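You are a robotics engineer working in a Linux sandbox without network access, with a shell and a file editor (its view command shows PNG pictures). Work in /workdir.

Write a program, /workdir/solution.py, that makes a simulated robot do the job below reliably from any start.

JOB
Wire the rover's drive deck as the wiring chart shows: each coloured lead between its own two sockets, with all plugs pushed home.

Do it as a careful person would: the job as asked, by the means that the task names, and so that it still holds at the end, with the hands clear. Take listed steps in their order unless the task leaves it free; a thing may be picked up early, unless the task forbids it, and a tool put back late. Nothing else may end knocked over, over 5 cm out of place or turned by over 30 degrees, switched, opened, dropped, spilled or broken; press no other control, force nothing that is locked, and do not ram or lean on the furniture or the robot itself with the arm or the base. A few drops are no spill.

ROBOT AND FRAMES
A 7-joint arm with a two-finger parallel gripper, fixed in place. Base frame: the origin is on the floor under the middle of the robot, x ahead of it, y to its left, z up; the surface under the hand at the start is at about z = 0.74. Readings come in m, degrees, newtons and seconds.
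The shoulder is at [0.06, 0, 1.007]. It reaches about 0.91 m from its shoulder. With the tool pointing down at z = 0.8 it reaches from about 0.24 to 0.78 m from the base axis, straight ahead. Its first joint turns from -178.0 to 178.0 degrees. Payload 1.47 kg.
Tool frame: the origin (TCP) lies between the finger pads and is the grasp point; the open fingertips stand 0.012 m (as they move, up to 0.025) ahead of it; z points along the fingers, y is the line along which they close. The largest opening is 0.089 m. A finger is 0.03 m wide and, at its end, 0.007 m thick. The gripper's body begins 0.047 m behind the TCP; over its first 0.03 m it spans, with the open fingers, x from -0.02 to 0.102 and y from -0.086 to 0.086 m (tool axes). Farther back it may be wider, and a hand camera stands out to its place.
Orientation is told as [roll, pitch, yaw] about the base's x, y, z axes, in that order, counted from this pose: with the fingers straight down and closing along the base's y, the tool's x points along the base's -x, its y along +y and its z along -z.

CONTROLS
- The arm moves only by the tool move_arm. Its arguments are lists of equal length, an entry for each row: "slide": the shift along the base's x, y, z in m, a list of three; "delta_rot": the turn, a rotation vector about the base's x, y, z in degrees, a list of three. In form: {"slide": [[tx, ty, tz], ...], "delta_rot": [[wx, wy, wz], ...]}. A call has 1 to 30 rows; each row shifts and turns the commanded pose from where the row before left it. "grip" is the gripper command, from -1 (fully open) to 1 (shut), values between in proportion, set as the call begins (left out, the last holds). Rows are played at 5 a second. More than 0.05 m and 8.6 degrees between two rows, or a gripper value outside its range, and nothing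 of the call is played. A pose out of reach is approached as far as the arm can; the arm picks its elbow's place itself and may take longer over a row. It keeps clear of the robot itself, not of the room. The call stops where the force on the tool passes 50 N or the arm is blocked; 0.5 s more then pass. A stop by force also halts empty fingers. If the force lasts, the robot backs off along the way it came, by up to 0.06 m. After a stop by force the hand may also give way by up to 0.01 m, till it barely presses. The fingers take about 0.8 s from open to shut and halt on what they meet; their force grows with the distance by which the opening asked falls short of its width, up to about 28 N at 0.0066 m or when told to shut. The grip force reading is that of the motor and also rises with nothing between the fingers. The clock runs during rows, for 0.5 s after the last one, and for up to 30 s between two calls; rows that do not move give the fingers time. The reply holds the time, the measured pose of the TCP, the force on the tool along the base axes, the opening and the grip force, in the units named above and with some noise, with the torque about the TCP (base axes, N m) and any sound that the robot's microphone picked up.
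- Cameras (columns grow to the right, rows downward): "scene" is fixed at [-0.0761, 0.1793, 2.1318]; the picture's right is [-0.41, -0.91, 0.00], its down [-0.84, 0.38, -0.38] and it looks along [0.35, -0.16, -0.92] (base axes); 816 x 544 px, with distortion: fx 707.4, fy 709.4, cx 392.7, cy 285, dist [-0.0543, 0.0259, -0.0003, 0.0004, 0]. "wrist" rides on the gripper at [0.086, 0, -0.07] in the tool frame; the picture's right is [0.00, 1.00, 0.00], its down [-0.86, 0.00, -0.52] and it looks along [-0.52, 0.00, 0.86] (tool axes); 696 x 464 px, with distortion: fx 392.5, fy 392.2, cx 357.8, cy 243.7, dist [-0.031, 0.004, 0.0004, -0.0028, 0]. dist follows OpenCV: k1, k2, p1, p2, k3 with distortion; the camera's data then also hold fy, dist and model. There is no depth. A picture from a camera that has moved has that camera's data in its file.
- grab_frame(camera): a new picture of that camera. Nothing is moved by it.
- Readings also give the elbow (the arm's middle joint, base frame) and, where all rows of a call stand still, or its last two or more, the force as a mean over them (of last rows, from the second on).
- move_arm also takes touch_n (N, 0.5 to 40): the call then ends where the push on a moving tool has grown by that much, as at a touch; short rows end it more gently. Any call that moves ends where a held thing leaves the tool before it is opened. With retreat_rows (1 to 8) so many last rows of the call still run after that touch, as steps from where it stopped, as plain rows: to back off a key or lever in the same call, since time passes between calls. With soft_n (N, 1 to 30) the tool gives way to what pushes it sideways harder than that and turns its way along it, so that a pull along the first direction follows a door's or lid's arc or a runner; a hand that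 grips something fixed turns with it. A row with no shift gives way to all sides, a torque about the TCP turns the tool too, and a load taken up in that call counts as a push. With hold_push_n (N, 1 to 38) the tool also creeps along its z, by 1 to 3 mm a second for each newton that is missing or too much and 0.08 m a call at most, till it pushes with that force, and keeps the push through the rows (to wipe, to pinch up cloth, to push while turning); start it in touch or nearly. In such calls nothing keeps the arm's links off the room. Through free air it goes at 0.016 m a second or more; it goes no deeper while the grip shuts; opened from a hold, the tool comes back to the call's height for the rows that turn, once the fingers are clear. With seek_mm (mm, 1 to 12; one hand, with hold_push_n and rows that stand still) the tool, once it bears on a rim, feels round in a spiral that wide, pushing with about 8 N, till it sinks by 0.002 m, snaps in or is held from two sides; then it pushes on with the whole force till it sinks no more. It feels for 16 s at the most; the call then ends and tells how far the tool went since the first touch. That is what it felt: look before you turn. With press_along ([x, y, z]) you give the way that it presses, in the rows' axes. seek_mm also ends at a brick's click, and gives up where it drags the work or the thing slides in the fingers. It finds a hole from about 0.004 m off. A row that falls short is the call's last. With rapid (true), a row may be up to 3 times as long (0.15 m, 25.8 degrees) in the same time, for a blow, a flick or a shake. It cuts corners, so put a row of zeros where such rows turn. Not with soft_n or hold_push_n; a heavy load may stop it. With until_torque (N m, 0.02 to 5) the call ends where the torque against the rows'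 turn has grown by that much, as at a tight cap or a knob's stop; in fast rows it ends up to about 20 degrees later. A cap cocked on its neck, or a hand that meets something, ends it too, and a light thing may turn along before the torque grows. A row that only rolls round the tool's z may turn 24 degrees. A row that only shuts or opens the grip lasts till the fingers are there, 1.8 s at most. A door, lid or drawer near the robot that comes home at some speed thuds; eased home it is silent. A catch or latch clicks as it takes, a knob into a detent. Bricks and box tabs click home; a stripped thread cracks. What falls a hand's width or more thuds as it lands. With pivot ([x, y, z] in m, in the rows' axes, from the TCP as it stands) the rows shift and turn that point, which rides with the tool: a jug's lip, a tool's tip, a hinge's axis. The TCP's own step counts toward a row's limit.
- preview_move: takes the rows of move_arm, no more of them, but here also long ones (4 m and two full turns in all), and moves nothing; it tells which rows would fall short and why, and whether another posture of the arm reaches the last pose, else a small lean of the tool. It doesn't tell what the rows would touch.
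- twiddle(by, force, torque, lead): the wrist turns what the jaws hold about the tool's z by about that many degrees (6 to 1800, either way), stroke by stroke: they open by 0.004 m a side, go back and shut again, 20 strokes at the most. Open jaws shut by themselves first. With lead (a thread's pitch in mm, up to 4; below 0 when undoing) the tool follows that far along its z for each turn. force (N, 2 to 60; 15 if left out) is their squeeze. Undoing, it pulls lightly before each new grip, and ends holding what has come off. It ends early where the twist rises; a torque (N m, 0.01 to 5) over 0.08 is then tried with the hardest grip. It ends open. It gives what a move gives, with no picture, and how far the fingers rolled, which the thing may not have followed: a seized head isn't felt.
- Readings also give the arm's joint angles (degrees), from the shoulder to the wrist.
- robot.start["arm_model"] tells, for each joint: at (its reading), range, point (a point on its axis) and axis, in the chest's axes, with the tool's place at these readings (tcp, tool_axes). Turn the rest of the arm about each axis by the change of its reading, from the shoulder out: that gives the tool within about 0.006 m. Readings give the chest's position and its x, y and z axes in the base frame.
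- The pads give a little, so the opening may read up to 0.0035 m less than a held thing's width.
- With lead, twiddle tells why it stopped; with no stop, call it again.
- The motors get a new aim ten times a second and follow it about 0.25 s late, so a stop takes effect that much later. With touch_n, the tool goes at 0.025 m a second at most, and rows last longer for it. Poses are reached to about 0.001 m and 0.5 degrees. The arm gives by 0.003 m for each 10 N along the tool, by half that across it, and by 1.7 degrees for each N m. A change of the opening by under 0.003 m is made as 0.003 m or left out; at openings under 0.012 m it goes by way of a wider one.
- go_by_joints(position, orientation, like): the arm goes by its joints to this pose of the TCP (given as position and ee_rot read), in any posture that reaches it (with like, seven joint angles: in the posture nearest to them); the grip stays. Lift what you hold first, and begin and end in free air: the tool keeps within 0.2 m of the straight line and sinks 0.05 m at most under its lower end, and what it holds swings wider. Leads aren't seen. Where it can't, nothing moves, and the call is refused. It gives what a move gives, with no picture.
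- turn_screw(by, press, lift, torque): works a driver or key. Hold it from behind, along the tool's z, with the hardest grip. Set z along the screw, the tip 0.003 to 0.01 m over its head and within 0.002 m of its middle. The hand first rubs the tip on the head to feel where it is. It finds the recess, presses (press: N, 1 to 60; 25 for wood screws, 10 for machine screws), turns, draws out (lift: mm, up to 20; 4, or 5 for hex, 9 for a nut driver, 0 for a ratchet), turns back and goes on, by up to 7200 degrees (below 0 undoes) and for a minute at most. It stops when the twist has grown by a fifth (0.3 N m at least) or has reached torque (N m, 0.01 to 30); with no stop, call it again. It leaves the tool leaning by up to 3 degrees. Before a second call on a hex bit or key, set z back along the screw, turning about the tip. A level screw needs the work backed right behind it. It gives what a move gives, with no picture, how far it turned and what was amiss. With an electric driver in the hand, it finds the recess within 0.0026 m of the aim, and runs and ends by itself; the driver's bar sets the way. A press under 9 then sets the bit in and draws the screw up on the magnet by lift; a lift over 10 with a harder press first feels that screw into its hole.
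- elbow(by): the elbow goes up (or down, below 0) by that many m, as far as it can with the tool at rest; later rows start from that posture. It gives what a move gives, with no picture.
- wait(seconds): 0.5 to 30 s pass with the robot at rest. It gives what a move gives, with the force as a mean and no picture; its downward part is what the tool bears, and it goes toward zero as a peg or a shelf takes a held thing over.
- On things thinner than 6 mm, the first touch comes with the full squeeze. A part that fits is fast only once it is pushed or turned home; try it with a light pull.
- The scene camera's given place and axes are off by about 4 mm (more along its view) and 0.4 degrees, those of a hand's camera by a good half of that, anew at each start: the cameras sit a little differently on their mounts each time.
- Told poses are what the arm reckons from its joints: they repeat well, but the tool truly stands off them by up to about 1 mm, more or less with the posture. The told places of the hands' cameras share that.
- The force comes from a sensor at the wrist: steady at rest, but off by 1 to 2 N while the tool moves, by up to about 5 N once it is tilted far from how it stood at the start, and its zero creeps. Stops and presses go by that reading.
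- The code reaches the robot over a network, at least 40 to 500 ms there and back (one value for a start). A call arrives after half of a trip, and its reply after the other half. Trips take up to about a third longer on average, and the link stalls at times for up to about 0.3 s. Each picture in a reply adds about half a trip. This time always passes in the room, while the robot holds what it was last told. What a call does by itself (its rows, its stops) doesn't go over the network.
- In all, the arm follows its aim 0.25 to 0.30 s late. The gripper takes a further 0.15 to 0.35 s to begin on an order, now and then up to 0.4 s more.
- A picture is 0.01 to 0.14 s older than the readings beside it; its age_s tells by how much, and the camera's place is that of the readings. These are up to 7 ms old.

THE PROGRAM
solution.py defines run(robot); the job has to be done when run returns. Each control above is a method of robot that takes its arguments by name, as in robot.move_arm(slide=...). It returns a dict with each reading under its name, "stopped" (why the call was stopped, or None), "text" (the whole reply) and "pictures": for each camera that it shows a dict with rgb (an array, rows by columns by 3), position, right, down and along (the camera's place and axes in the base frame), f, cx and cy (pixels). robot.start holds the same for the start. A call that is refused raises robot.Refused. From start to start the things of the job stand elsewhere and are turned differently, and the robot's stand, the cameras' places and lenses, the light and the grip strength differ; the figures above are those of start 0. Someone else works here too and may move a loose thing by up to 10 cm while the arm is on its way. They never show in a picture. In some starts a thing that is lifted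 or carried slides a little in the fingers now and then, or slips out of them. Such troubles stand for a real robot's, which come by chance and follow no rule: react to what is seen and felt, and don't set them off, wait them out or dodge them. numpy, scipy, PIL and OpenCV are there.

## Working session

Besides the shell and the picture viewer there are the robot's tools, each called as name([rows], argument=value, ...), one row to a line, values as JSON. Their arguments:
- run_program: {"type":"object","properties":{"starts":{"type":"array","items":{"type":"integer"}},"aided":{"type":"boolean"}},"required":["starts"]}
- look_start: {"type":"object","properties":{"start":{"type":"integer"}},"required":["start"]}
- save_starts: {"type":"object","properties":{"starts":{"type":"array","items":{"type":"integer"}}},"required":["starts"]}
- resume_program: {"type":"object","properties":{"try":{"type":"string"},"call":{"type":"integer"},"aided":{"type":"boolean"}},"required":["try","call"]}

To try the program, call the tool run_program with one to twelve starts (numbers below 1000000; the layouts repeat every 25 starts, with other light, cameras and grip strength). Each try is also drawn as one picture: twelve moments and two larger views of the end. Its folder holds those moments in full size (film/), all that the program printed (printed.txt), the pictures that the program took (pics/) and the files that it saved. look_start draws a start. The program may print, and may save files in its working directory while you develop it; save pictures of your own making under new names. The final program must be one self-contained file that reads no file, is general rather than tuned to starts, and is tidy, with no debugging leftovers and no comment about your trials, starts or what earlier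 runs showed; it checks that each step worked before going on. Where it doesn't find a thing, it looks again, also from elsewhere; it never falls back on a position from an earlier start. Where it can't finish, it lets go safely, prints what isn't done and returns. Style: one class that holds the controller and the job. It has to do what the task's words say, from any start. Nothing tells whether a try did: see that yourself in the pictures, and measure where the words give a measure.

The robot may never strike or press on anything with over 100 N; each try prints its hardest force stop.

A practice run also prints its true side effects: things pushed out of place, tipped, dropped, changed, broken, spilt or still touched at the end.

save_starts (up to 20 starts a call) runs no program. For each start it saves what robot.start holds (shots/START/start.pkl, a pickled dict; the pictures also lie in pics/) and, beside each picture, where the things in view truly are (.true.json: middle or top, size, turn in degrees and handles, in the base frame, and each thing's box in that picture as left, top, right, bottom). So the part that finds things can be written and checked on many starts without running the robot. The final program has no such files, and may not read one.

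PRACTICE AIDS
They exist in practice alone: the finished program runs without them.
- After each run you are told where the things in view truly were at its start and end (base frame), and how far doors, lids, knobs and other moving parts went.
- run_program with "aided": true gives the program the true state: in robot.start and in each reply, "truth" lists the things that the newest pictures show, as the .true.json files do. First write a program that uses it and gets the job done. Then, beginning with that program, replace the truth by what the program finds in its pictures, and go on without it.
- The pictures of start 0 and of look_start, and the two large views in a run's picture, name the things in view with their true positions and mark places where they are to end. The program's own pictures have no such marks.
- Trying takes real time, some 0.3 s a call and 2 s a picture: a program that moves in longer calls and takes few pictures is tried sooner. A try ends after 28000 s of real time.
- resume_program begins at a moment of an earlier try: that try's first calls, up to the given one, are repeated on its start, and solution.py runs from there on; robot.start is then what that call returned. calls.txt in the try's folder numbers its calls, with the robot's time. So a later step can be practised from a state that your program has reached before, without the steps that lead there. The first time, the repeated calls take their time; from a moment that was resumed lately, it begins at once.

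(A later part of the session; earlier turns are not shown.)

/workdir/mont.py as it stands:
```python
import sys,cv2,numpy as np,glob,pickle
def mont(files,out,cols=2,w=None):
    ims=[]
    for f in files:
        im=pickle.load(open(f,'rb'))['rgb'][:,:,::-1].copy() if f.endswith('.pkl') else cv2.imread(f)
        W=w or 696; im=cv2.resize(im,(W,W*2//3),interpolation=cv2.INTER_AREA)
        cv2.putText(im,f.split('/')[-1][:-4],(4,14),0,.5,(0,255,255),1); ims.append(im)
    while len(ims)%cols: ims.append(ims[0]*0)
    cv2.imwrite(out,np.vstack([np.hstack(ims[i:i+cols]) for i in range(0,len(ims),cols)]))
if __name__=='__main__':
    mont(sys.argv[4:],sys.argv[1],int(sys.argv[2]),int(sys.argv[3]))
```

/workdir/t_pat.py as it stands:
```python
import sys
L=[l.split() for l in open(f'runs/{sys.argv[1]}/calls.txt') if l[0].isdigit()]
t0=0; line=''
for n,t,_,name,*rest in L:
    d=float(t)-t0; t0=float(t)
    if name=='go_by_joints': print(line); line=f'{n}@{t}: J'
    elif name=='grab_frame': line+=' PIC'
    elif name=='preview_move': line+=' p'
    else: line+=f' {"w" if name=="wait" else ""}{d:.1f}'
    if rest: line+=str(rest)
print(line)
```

```bash
cd /workdir; for s in $(seq 137 148); do ls runs/038_start$s/pics/*wrist.png | sort -V | tail -2 | head -1; done > v/list.txt; python3 mont.py v/a.png 2 696 $(head -6 v/list.txt); python3 mont.py v/b.png 2 696 $(tail -6 v/list.txt); for s in 137 144 138 145; do echo "== $s"; python3 t_pat.py 038_start$s | cut -c1-420; done
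```

```text
== 137

1@3.5: J PIC 1.5 PIC 2.6 PIC 2.9 PIC 3.8 PIC 4.0 PIC 2.9 PIC 2.0
16@26.9: J PIC
18@31.1: J PIC
20@37.0: J PIC
22@41.8: J PIC p 5.1 PIC p 1.9 PIC p 1.2 2.0 1.4 1.0 p 8.2 4.0 PIC 1.3 1.4 7.0 2.0 1.5 1.6 1.2 2.0
47@88.9: J PIC p p p 4.8 PIC p 1.8 PIC p 1.2 2.0 1.4 1.0 p 6.9 3.4 PIC 1.1 1.4 12.1 2.0 1.2 2.0 1.4 2.0 2.0 1.4 1.7 1.0 1.2 1.2 1.4 1.8 1.3 1.8
84@154.7: J PIC p p p 4.3 PIC p 1.8 PIC p 1.2 2.0 1.4 1.0 p 6.7 2.8 PIC 1.1 1.4 17.6 1.8 2.0 1.4 1.7 1.2 1.8
112@216.4: J PIC p p p 4.2 PIC p 1.6 PIC p 1.2 2.0 1.4 1.0 p 6.7 4.0 PIC 1.1 1.4 4.3 1.4 1.2 1.0 1.4 2.0 1.4 1.7 1.2 2.0
143@265.4: J PIC p p p 3.8 PIC p 1.6 PIC p 1.2 2.0 1.4 1.0 p 6.8 2.6 PIC 1.1 1.4 6.5 2.0 1.4 1.6 1.2 1.8
170@306.7: J PIC p p p 4.0 PIC p 1.8 PIC p 1.2 2.2 3.4 3.9 1.6 2.0
187@330.8: J PIC p p p 4.2 PIC p 1.6 PIC p 1.2 2.0 1.4 1.0 p 6.9 3.0 PIC 1.1 1.4 4.8 2.0 1.5 1.7 1.2 1.8
214@372.7: J PIC p p p 4.0 PIC p 1.6 PIC p 1.2 2.0 1.6 1.0 p 6.6 3.9 PIC 1.1 1.4 9.1 2.0 1.4 1.6 1.2 1.8
241@419.0: J PIC p p p 4.5 PIC p 1.6 PIC p 1.3 2.0 1.2 1.2 p 6.7 2.2 PIC 1.1 1.4 2.0 1.6 2.3 2.0 2.0 2.0 1.5 1.6 1.2 1.9
272@466.4: J PIC p 2.2 PIC p 1.4 PIC p 1.2 2.0 1.6 1.0 p 3.0 PIC 1.1 1.4 5.3 2.1 1.4 1.6 1.2 6.1 1.7
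297@506.6: J PIC p 2.2 PIC p 1.7 PIC p 1.2 2.1 1.2 1.0 p 4.6 PIC 1.0 1.5 4.4 2.0 1.4 1.6 1.2 5.8 1.4
322@546.0: J PIC p 2.4 PIC p 1.6 PIC p 1.2 2.0 1.4 1.0 p 3.0 PIC 1.1 1.4 6.1 2.0 1.4 1.9 1.2 5.7 1.4
347@586.4: J PIC p 3.5 PIC p 1.7 PIC p 1.2 2.0 1.4 1.0 p 4.7 PIC 1.1 1.4 2.0 1.6 2.3 2.1 2.0 2.0 1.4 1.6 1.2 5.7 1.4
376@633.8: J PIC p 2.2 PIC p 1.8 PIC p 1.2 2.0 1.2 1.0 p 4.2 PIC 1.1 1.4 17.6 1.8 2.0 1.5 1.6 1.2 5.7 1.5
402@686.8: J PIC p 3.0 PIC p 1.6 PIC p 1.3 2.0 1.2 1.0 p 3.6 PIC 1.1 1.5 5.1 2.0 1.5 1.6 1.2 5.8 1.4
427@726.1: J PIC p 2.2 PIC p 1.4 PIC p 1.2 2.0 1.2 1.0 p 3.3 PIC 1.1 1.4 4.0 2.0 1.4 1.4 1.2 5.7 1.4
452@762.8: J PIC p 2.6 PIC p 2.3 PIC p 1.3 1.9 1.4 1.1 p 3.4 PIC 1.1 1.4 2.0 1.6 2.3 1.9 2.0 1.4 1.6 1.8 1.2 2.0 1.4 1.6 1.2 5.7 1.4
485@813.9: J PIC 2.8 PIC
489@820.1: J PIC
== 144

1@3.7: J PIC 1.9 PIC 2.8 PIC 3.1 PIC 4.1 PIC 4.0 PIC 3.1 PIC 2.1
16@28.6: J PIC
18@32.4: J PIC
20@37.4: J PIC p p p 4.4 PIC p 1.9 PIC p 1.5 2.0 1.4 1.1 p 6.7 2.7 PIC 1.2 1.5 4.9 2.2 1.5 1.7 1.3 2.0
47@80.9: J PIC p p p 4.3 PIC p 1.9 PIC p 1.3 2.1 1.5 1.1 p 6.7 6.8 1.9 PIC 1.2 1.5 9.5 2.2 2.1 1.6 1.7 1.4 1.9
76@138.9: J PIC p p p 5.1 PIC p 1.8 PIC p 1.3 2.1 1.5 1.2 p 7.5 3.5 PIC 1.2 1.6 6.4 2.1 1.5 1.4 1.3 2.7
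103@194.3: J PIC p p p 4.2 PIC p 1.9 PIC p 1.3 2.1 1.3 1.2 p 7.2 3.9 PIC 2.0 1.6 5.1 1.5 1.3 1.2 1.3 2.1 1.5 2.0 1.3 2.1
134@248.4: J PIC p p p 3.9 PIC p 2.5 PIC p 2.1 2.1 1.5 1.3 p 6.7 3.0 PIC 1.2 1.5 10.4 2.2 1.6 1.3 1.3 2.1
161@299.6: J PIC p p p 4.1 PIC p 2.6 PIC p 1.3 2.1 1.4 1.1 p 7.7 3.9 PIC 1.2 1.5 5.4 2.1 1.5 1.9 1.3 2.0
188@346.6: J PIC p p p 5.1 PIC p 1.7 PIC p 1.3 2.1 1.6 1.1 p 6.7 6.7 1.6 PIC 1.2 1.6 5.2 2.2 1.5 1.8 1.3 1.9
216@398.4: J PIC p p p 4.0 PIC p 1.9 PIC p 1.3 2.1 1.5 1.1 p 7.5 2.9 PIC 2.0 1.6 2.1 1.7 2.1 1.4 1.7 7.9 2.1 1.5 1.7 1.4 1.9
248@456.1: J PIC p 3.5 PIC p 1.7 PIC p 1.4 2.1 1.3 1.1 p 3.5 PIC 1.2 1.6 3.5 2.1 1.5 2.2 1.1 1.6 2.1 1.6 1.3 1.3 5.9 1.5
278@506.8: J PIC p 2.5 PIC p 1.7 PIC p 1.3 2.1 1.4 1.2 p 5.1 PIC 1.3 1.6 8.1 2.2 1.5 1.9 1.3 5.9 1.5
303@553.5: J PIC p 3.1 PIC p 1.9 PIC p 1.4 2.1 1.5 1.2 p 3.3 PIC 1.3 1.5 5.5 2.2 1.5 1.9 1.4 5.8 1.5
328@597.6: J PIC p 2.8 PIC p 1.5 PIC p 1.6 2.1 1.6 1.2 p 4.5 PIC 1.2 1.5 4.6 2.1 1.6 1.7 1.4 5.9 1.5
353@641.8: J PIC p 2.7 PIC p 1.7 PIC p 1.3 2.2 1.2 1.2 p 4.6 PIC 1.3 1.5 7.6 2.2 1.5 2.1 1.3 5.9 1.6
378@687.4: J PIC p 2.8 PIC p 1.9 PIC p 1.3 2.1 1.6 1.1 p 3.3 PIC 1.3 1.6 17.5 1.9 2.2 2.1 1.5 1.8 1.3 5.8 1.6
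405@745.5: J PIC p 2.5 PIC p 1.7 PIC p 1.4 2.1 1.5 1.1 p 3.7 PIC 1.3 1.5 5.2 2.1 1.6 1.7 1.4 5.8 1.7
430@788.4: J PIC p 2.3 PIC p 1.9 PIC p 1.3 2.2 1.5 1.1 p 3.7 PIC 1.2 1.5 8.7 2.1 1.5 1.8 1.3 5.8 1.5
455@835.1: J PIC
457@838.1: J PIC
459@841.2: J PIC
== 138

1@3.6: J PIC 1.7 PIC 2.5 PIC 2.9 PIC 3.9 PIC 3.9 PIC 2.8 PIC 1.9
16@26.2: J PIC
18@29.7: J PIC
20@34.9: J PIC p p p 4.3 PIC p 1.7 PIC p 1.3 2.0 1.5 1.1 p 6.6 2.4 PIC 1.1 1.4 5.8 2.0 1.4 1.6 1.3 1.8
47@76.5: J PIC p p p 4.0 PIC p 1.6 PIC p 1.2 2.0 1.4 1.0 p 6.8 3.4 PIC 1.1 1.4 10.5 2.0 1.5 1.6 1.0 1.2 2.0 1.4 1.7 1.2 1.8
79@132.0: J PIC p p p 4.3 PIC p 2.4 PIC p 1.2 2.0 1.4 1.0 p 6.7 3.6 PIC 1.2 1.3 6.4 1.4 1.6 1.0 1.2 2.0 1.4 1.7 1.2 1.9
110@188.4: J PIC p p p 4.4 PIC p 1.8 PIC p 1.2 2.0 1.4 1.0 p 6.8 4.2 PIC 1.1 1.4 5.4 2.1 1.4 1.6 1.2 2.0
137@234.6: J PIC p p p 4.3 PIC p 1.7 PIC p 1.3 1.9 1.2 1.2 p 6.6 2.8 PIC 1.1 1.4 6.0 2.0 1.4 1.6 1.3 1.8
164@276.2: J PIC p p p 4.2 PIC p 1.6 PIC p 1.2 2.0 1.2 1.0 p 6.7 3.0 PIC 1.1 1.4 6.4 2.0 1.5 1.7 1.3 1.8
191@318.9: J PIC p p p 4.8 PIC p 2.3 PIC p 1.2 2.8 1.4 1.7 p 7.4 3.0 PIC 1.1 1.4 5.6 2.0 1.4 1.7 1.2 2.5
218@365.2: J PIC p p p 3.6 PIC p 1.6 PIC p 2.0 2.0 1.2 2.6 1.2 1.2 2.3
236@387.2: J PIC p p p 3.4 PIC p 1.6 PIC p 1.3 2.1 1.4 1.2 p 6.6 6.3 PIC 1.2 1.4 2.0 13.6 2.0 2.2 1.2 1.6 16.8 1.9 2.0 1.4 1.8 1.2 1.8
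270@469.2: J PIC p 2.5 PIC p 1.4 PIC p 1.2 2.1 1.4 1.0 p 3.2 PIC 1.1 1.4 7.5 2.1 2.0 1.4 2.1 1.8 1.0 1.4 1.6 4.8 1.0 1.4 12.4 2.0 1.2 2.0 1.4 1.1 2.0 2.0 1.4 1.4 4.7 1.6 3.7 p 6.6 2.2 PIC 1.1 1.4 12.1 2.0 1.0 2.0 1.2 2.1 1.9 2.0 1.4 1.6 4.7 1.0 1.5 13.2 2.0 2.0 1.6 2.0 1.9 2.0 1.4 1.4 4.7 1.6 3.6 p 6.7 2.6 1.9 1.2 1.3 2.0
351@653.5: J PIC p 2.6 PIC p 2.3 PIC p 2.0 1.7 3.4 3.5 1.6 1.8
366@677.3: J PIC p 2.7 PIC p 2.2 PIC p 1.2 1.7 3.4 3.5 2.0 1.8
381@699.7: J PIC p 2.6 PIC p 2.3 PIC p 1.4 1.7 3.6 3.6 1.6 p 6.2 2.4 1.6 2.5 1.0 2.7 1.6
403@739.2: J PIC p 3.2 PIC p 2.3 PIC p 1.4 2.0 1.2 1.2 p 4.9 PIC 1.2 1.4 8.1 1.4 1.2 1.0 1.2 2.0 1.4 1.7 1.3 5.7 2.2
432@790.0: J PIC p 2.8 PIC p 2.3 PIC p 1.2 2.0 1.4 1.0 p 4.4 PIC 1.1 1.4 6.6 1.4 1.5 1.0 1.4 2.1 1.4 1.6 1.2 5.7 1.4
461@838.8: J PIC p 2.9 PIC p 2.2 PIC p 2.0 2.0 1.4 1.0 p 4.6 PIC 1.1 1.4 3.5 2.0 1.4 1.6 1.3 5.7 1.4
486@880.2: J PIC p 2.4 PIC p 1.6 PIC p p 1.4 2.2 1.8 2.7 1.3 p 2.6 PIC p 1.6 PIC p p 1.3 2.0 1.8 2.7 1.3 p 2.6 PIC p 1.6 PIC p 1.2 1.9 3.8 4.1 1.9 1.8
527@932.8: J PIC p 2.4 PIC p 1.7 PIC p 1.2 1.9 3.4 4.3 1.6 2.0
542@955.4: J PIC p 2.4 PIC p 2.4 PIC p 1.2 2.0 3.4 4.3 1.8 p 6.7 2.4 2.4 1.4 2.2 1.0 4.1 p 6.6 2.5 PIC 1.1 1.4 7.3 2.0 1.4 1.8 1.3 3.4 3.3 4.6 1.4
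579@1037.7: J PIC p 2.8 PIC p 1.6 PIC p 1.2 2.0 1.2 1.0 p 4.7 PIC 1.1 1.4 8.7 2.0 1.4 1.6 1.2 5.8 1.4
604@1081.4: J PIC p 2.6 PIC p 2.1 PIC p 1.3 2.1 1.2 1.7 p 3.3 PIC 1.1 1.4 5.8 2.0 1.4 1.6 1.2 5.8 1.5
629@1123.2: J PIC p 2.5 PIC p 1.7 PIC p 1.2 2.0 1.4 1.0 p 3.1 PIC 1.1 1.4 9.9 2.0 1.6 1.6 1.2 5.7 1.4
654@1167.0: J PIC p 2.3 PIC p 1.7 PIC p 1.2 2.0 1.2 1.0 p 3.2 PIC 1.1 1.4 5.3 2.0 1.4 1.6 1.2 5.8 1.4
679@1206.0: J PIC
681@1209.5: J PIC p p p 5.7 PIC p 1.6 PIC p 1.3 2.0 1.4 3.6 4.0 1.6 2.0
699@1239.4: J PIC p p p 2.2 PIC p 6.4 PIC p 1.2 PIC p 1.4 2.0 1.4 1.2 p 6.6 3.6 PIC 1.1 1.4 2.0 11.6 1.8 3.6 1.8 2.0 2.1 1.4 2.0 1.8 2.0 1.4 1.6 4.5 1.0 1.4 18.3 1.8 2.0 2.0 2.0 1.6 2.0 1.4 1.6 4.2 1.6 3.6 p 6.6 3.0 PIC 1.1 1.4 18.2 1.8 2.0 2.0 1.3 2.0 2.0 2.0 1.4 1.6 4.5 1.0 1.2 18.8 1.8 1.2 2.1 2.0 1.4 2.0 2.0 2.0 1.4 1.6 4.7 1.7 3.5 p 6.6 1.1 1.9 1.3 1.2 2.1
791@1477.8: J PIC p p p 4.1 PIC p 1.7 PIC p 1.4 2.0 1.4 1.0 p 6.6 3.4 PIC 1.2 1.3 2.0 16.9 1.8 2.9 1.4 1.8 16.8 1.8 2.0 1.2 2.1 1.2 2.0 2.0 1.0 1.4 1.6 4.9 1.0 1.4 17.8 1.8 2.1 2.0 1.4 2.0 2.0 2.0 1.4 1.8 4.6 1.6 3.5 p 6.6 3.7 PIC 1.0 1.4 18.5 1.8 2.1 2.0 2.0 1.6 2.0 1.4 1.6 4.8 1.0 1.4 18.4 1.8 2.0 2.0 2.0 1.9 2.1 1.4 1.6 4.7 1.6 3.5 p 5.8 2.0 1.3 1.2 2.0
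881@1727.0: J PIC p p p 4.4 PIC p 1.6 PIC p 1.3 2.0 1.2 1.1 p 6.7 3.0 PIC 1.1 1.5 2.0 1.6 2.9 1.6 15.5 2.0 2.0 1.3 2.0 2.0 2.0 1.4 1.6 1.0 1.5 2.0 1.4 2.0 1.2 6.0 1.4
923@1813.3: J PIC
925@1816.1: J PIC
927@1819.0: J PIC
929@1821.6: J PIC p 5.0 PIC p 6.6 4.4 PIC p 2.6 PIC p 1.2 1.9 3.6 3.9 1.6 5.1 1.4
949@1868.6: J PIC p 6.6 1.4 PIC p 2.4 PIC p 1.2 1.6 3.4 4.5 1.6 5.1 1.4
966@1904.7: J PIC p 4.2 PIC p 6.6 4.4 PIC p 1.5 1.6 3.6 4.6 1.8 p 4.6 2.4 1.8 2.4 1.0 4.0 p 6.7 2.6 PIC 1.1 1.4 10.7 2.0 2.0 2.0 1.4 1.7 1.2 5.8 1.4
1003@1998.0: J PIC p 2.2 PIC p 2.2 PIC p 2.4 PIC p 1.2 2.0 1.4 1.0 p 3.2 PIC 1.1 1.4 6.3 1.4 1.7 1.1 1.2 2.0 1.4 1.4 1.2 5.7 1.4
1035@2048.3: J PIC
1037@2051.8: J PIC
1039@2055.3: J PIC p 2.6 PIC 2.4
1045@2063.2: J PIC
1047@2066.7: J PIC
1049@2070.3: J PIC p 2.6 PIC 2.6
1055@2078.5: J PIC
1057@2082.0: J PIC
1059@2085.4: J PIC p 2.6 PIC p 6.4 2.4 1.4 2.2 1.0 4.0 p 6.6 2.8 PIC 1.1 1.4 15.6 2.0 2.0 1.0 2.0 2.0 2.0 2.1 1.4 1.6 1.2 5.9 1.4
1090@2164.2: J PIC
1092@2167.7: J PIC
1094@2171.2: J PIC p 2.6 PIC 2.6
1100@2179.5: J PIC
1102@2183.0: J PIC
1104@2186.7: J PIC p 2.6 PIC 2.0
1110@2194.2: J PIC
1112@2197.9: J PIC
1114@2201.3: J PIC p 2.6 PIC p 6.2 2.5 1.4 2.2 1.0 4.0 p 6.6 3.7 PIC 1.1 1.4 5.8 2.0 1.4 1.7 1.3 5.8 1.4
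1139@2258.3: J PIC
1141@2261.8: J PIC
1143@2265.3: J PIC p 4.6 PIC p 4.2 PIC p 1.2 2.0 1.2 1.0 p 6.7 2.0 PIC 1.1 1.4 2.0 17.1 1.8 2.2 1.2 1.6 16.8 1.8 2.1 2.0 1.6 2.1 1.8 2.0 1.4 1.4 4.9 1.0 1.4 8.8 1.2 2.0 2.1 1.6 2.0 1.4 6.0 1.0 1.4 2.1 1.4 1.6 1.4 5.8 1.4
1197@2406.9: J PIC
1199@2409.7: J PIC
1201@2412.5: J PIC
== 145

1@3.2: J PIC 2.0 PIC 2.9 PIC 3.1 PIC 4.1 PIC 4.1 PIC 3.1 PIC 2.2
16@29.1: J PIC
18@33.2: J PIC
20@39.1: J PIC p p p 4.4 PIC p 2.0 PIC p 1.3 2.2 1.4 2.0 p 7.5 2.6 PIC 1.5 1.6 5.9 1.6 1.4 1.1 1.6 2.2 1.5 1.8 1.4 2.8
51@93.0: J PIC p p p 5.2 PIC p 1.8 PIC p 1.6 2.1 1.4 1.2 p 6.8 6.8 1.9 PIC 1.4 1.5 4.9 2.1 1.6 1.8 1.4 2.0
79@145.8: J PIC p p p 4.2 PIC p 1.8 PIC p 1.4 2.2 1.5 1.4 p 7.3 3.4 PIC 1.4 1.6 5.9 1.6 1.4 1.2 1.6 2.2 1.5 2.0 1.4 2.7
110@203.1: J PIC p p p 5.2 PIC p 2.5 PIC p 2.2 2.2 1.3 1.4 p 6.8 2.9 PIC 1.6 1.5 4.9 2.2 1.6 1.8 1.3 2.2
137@253.1: J PIC
139@258.4: J PIC p 5.0 PIC p 2.3 PIC p 1.5 2.2 3.6 4.0 1.9 2.5
154@287.7: J PIC p p p 4.2 PIC p 2.6 PIC p 2.1 2.2 1.5 1.4 p 7.5 2.8 PIC 1.3 1.6 2.1 1.8 3.1 2.0 6.9 2.2 1.6 1.8 1.2 1.4 2.2 1.5 1.8 1.2 1.4 2.1 1.6 1.8 1.4 2.0
195@363.3: J PIC p p p 5.0 PIC p 1.8 PIC p 1.4 2.2 1.4 1.1 p 6.8 3.9 PIC 1.3 1.6 6.6 2.2 1.6 1.7 1.4 2.0
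222@414.1: J PIC p p p 4.0 PIC p 1.9 PIC p 1.3 2.2 1.4 1.1 p 7.1 3.6 PIC 1.4 1.6 8.2 2.2 1.6 1.8 1.4 2.0
249@463.9: J PIC p p p 5.4 PIC p 2.5 PIC p 2.2 2.2 1.6 1.3 p 6.7 2.5 PIC 1.4 1.6 2.1 1.8 2.2 1.4 1.3 1.8 15.5 2.2 2.2 1.5 1.8 1.4 2.0
283@536.6: J PIC p 3.0 PIC p 1.8 PIC p p 1.6 2.0 2.0 2.9 1.3 p 2.5 PIC p 1.8 PIC p 1.5 2.2 3.8 4.4 1.8 2.1
311@579.4: J PIC p 3.2 PIC p 2.5 PIC p 2.2 2.2 1.5 1.2 p 3.6 PIC 1.3 1.6 2.2 1.8 2.3 1.8 2.2 1.6 2.2 1.2 1.6 2.2 1.6 1.8 1.4 6.0 1.6
344@638.5: J PIC p 3.0 PIC p 1.8 PIC p 1.4 2.1 1.6 1.2 p 5.2 PIC 1.4 1.5 5.8 2.2 1.6 2.0 1.4 6.0 1.5
369@685.2: J PIC p 2.4 PIC p 1.8 PIC p 1.8 PIC p 1.4 2.2 1.4 1.1 p 3.0 PIC 1.3 1.6 7.7 2.2 1.6 1.6 1.4 5.9 1.6
397@734.7: J PIC p 2.8 PIC p 1.8 PIC p 1.6 PIC p p 1.6 2.0 1.9 2.9 1.4 p 2.6 PIC p 1.7 PIC p p 1.5 2.0 2.0 2.9 1.3 p 2.6 PIC p 1.7 PIC p 1.3 2.3 1.5 1.2 p 3.3 PIC 1.3 1.6 7.2 1.6 1.4 1.2 1.6 2.2 1.6 1.8 1.4 5.8 1.6
455@823.9: J PIC p 2.8 PIC p 1.8 PIC p p 1.5 2.4 2.0 2.9 1.4 p 2.8 PIC p 1.8 PIC p p 1.6 2.4 1.9 2.9 1.4 p 2.8 PIC p 1.8 PIC p 1.3 2.0 3.5 4.1 1.8 5.8 1.8
497@888.4: J PIC p 2.8 PIC p 1.8 PIC p 1.4 2.0 3.5 4.5 1.7 2.0
512@912.7: J PIC p 2.6 PIC p 1.7 PIC p 1.3 2.2 1.6 1.2 p 4.0 PIC 1.5 1.6 2.2 1.8 2.8 2.0 16.9 2.0 2.2 1.6 1.8 1.4 5.9 1.6
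542@979.5: J PIC p 2.8 PIC p 4.1 PIC p 5.1 PIC p 3.5 PIC p 6.8 3.4 PIC 7.4 1.6
562@1030.8: J PIC p 2.8 PIC p 4.8 PIC p 1.4 2.1 1.6 1.2 p 5.2 PIC 1.5 1.7 2.2 1.7 2.0 1.8 2.3 2.0 2.2 2.2 1.7 2.2 2.0 2.2 1.6 1.9 5.0 1.2 1.6 18.2 1.9 2.4 2.2 1.6 2.2 1.9 2.3 1.6 2.0 4.9 1.8 3.8 p 3.2 PIC 1.3 1.6 14.0 2.0 1.8 5.1 p 4.2 2.1 1.4 1.4 2.3
625@1185.9: J PIC p 4.8 PIC p 1.7 PIC p 1.4 2.2 1.5 1.2 p 3.8 PIC 1.4 1.5 2.2 1.8 3.1 1.3 1.8 5.5 1.6 1.3 1.2 1.6 2.2 1.5 1.9 1.3 5.9 1.8
659@1252.0: J PIC p 4.3 PIC 2.3
665@1263.3: J PIC p 4.3 PIC 2.2
671@1274.5: J PIC p 4.3 PIC p 6.7 3.6 2.6 1.8 2.4 1.2 4.3 p 6.7 1.8 PIC 1.4 1.5 3.5 2.2 2.1 1.6 1.8 1.4 5.9 1.6
698@1340.5: J PIC p 2.8 PIC p 1.7 PIC p 1.5 2.1 1.6 1.3 p 3.8 PIC 1.4 1.6 4.4 2.2 1.6 2.1 1.2 1.6 2.2 1.6 1.8 1.4 5.9 1.5
728@1392.9: J PIC p 2.6 PIC p 1.8 PIC p 1.4 2.2 1.4 1.2 p 3.4 PIC 1.4 1.6 5.3 2.2 1.6 1.8 1.4 5.9 1.7
753@1437.8: J PIC
755@1441.0: J PIC
757@1444.3: J PIC
```

View /workdir/v/a.png

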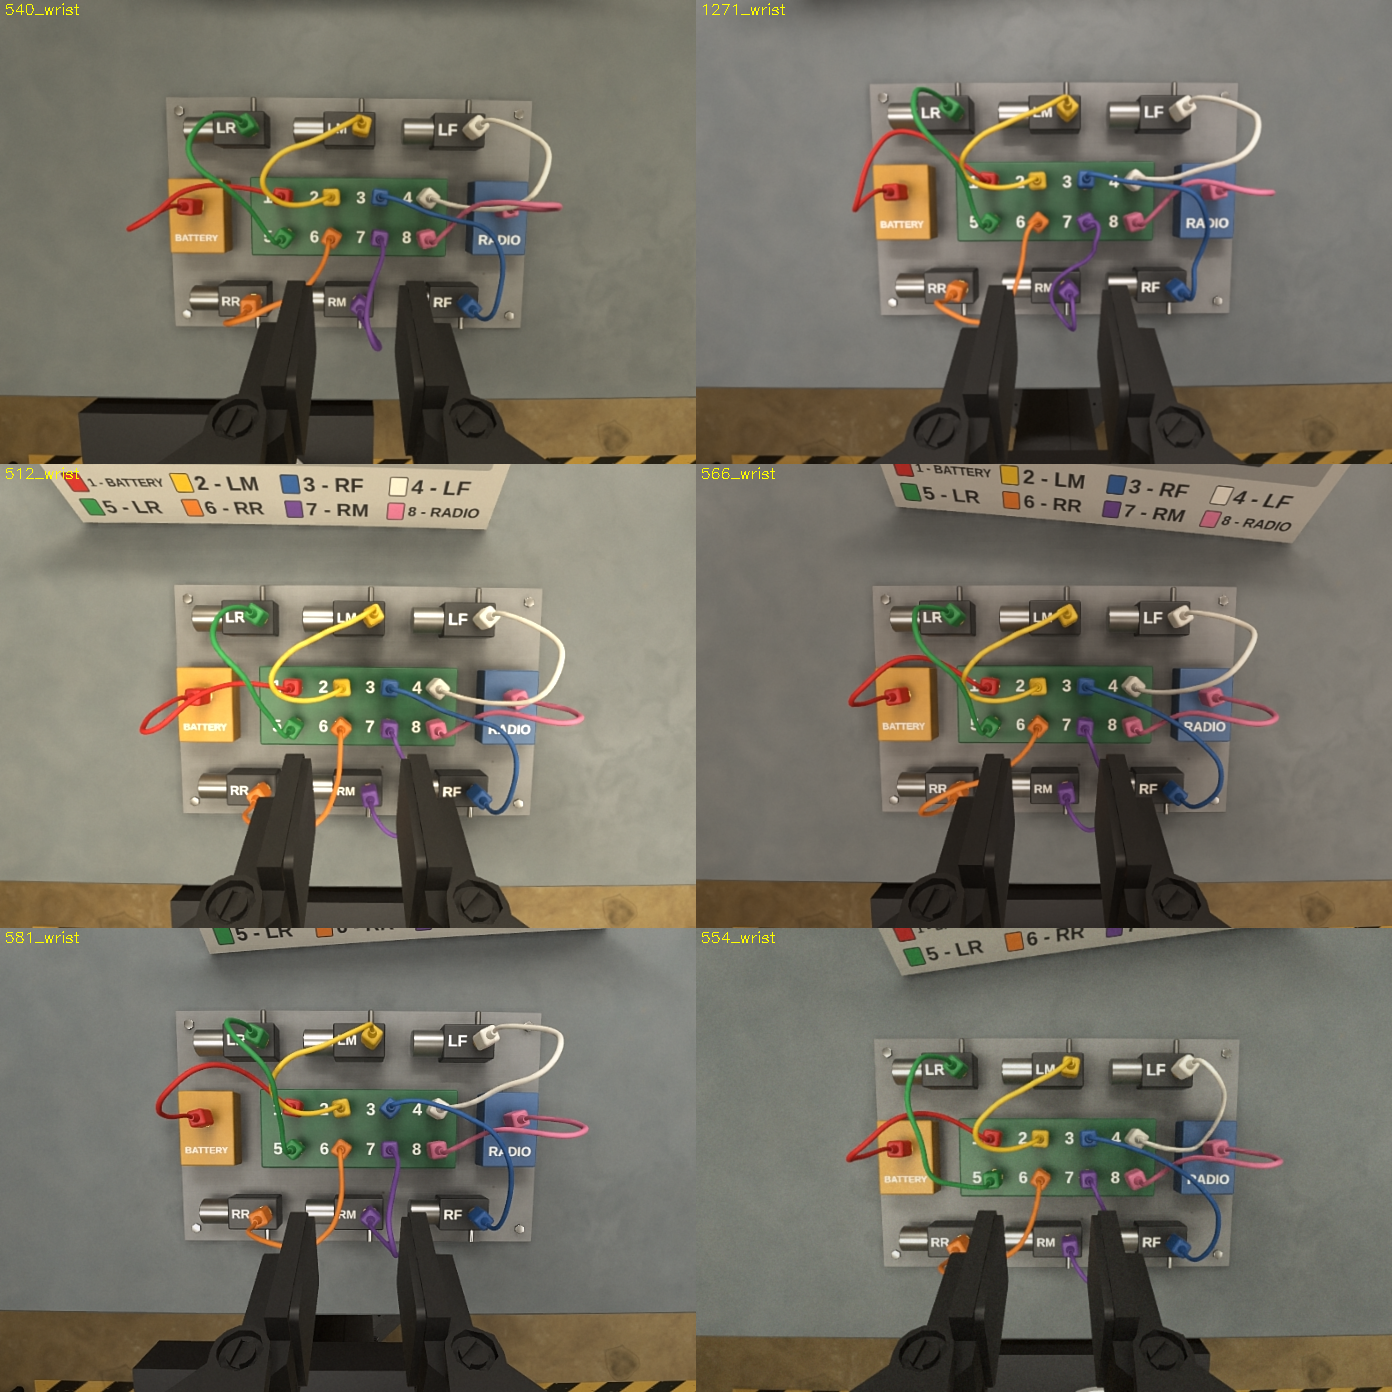

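View /workdir/v/b.png

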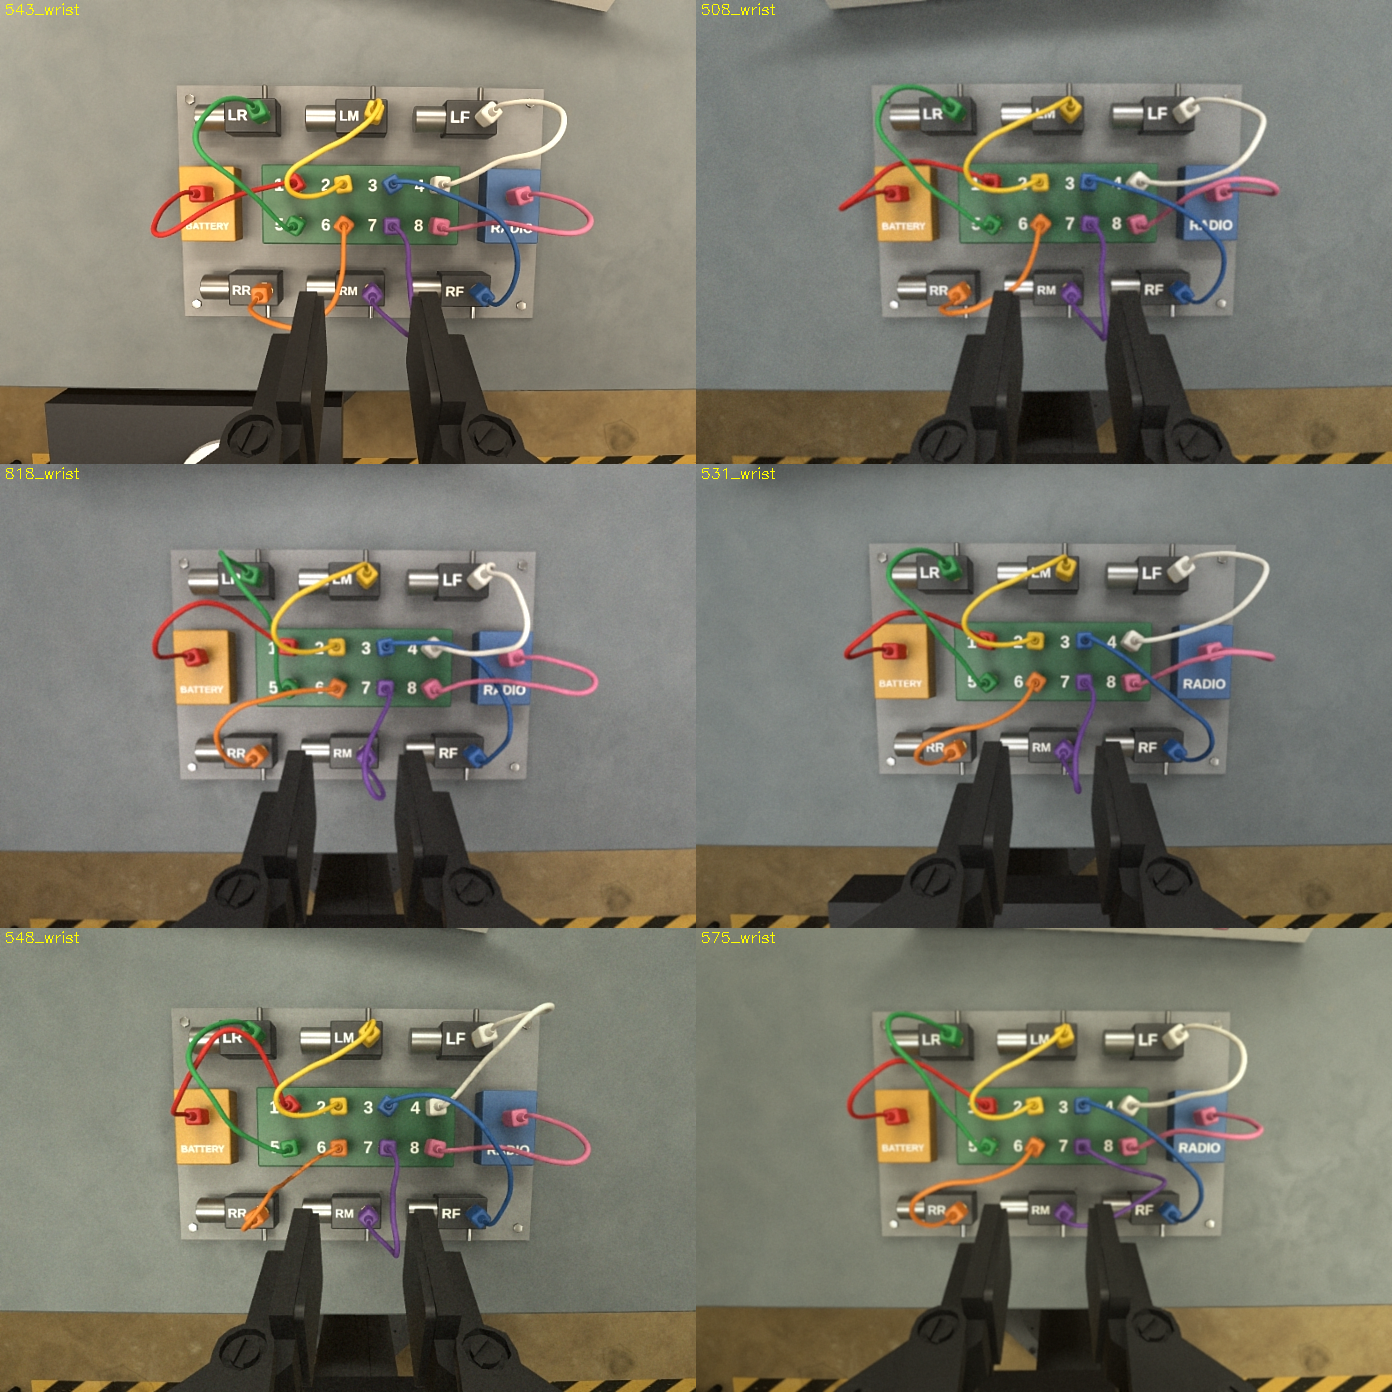

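```bash
cd /workdir && ls runs/038_start138/pics/*wrist.png | sort -V > v/l138.txt; wc -l v/l138.txt; grep -c grab_frame runs/038_start138/calls.txt; python3 - <<'EOF'
import cv2,numpy as np
F=open('/workdir/v/l138.txt').read().split()
C=[l.split()[0] for l in open('/workdir/runs/038_start138/calls.txt') if 'grab_frame' in l]
F=F[len(F)-len(C):]
open('/workdir/v/m138.txt','w').write('\n'.join(f'{c} {f}' for c,f in zip(C,F)))
def mont(lo,hi,out,cols=4,W=390):
    ims=[]
    for c,f in zip(C,F):
        if lo<=int(c)<=hi:
            im=cv2.resize(cv2.imread('/workdir/'+f),(W,W*2//3),interpolation=cv2.INTER_AREA); cv2.putText(im,c,(4,16),0,.6,(0,255,255),2); ims.append(im)
    while len(ims)%cols: ims.append(ims[0]*0)
    cv2.imwrite(out,np.vstack([np.hstack(ims[i:i+cols]) for i in range(0,len(ims),cols)]))
mont(236,402,'/workdir/v/a.png'); mont(679,935,'/workdir/v/b.png')
EOF
```

```text
174 v/l138.txt
173
```

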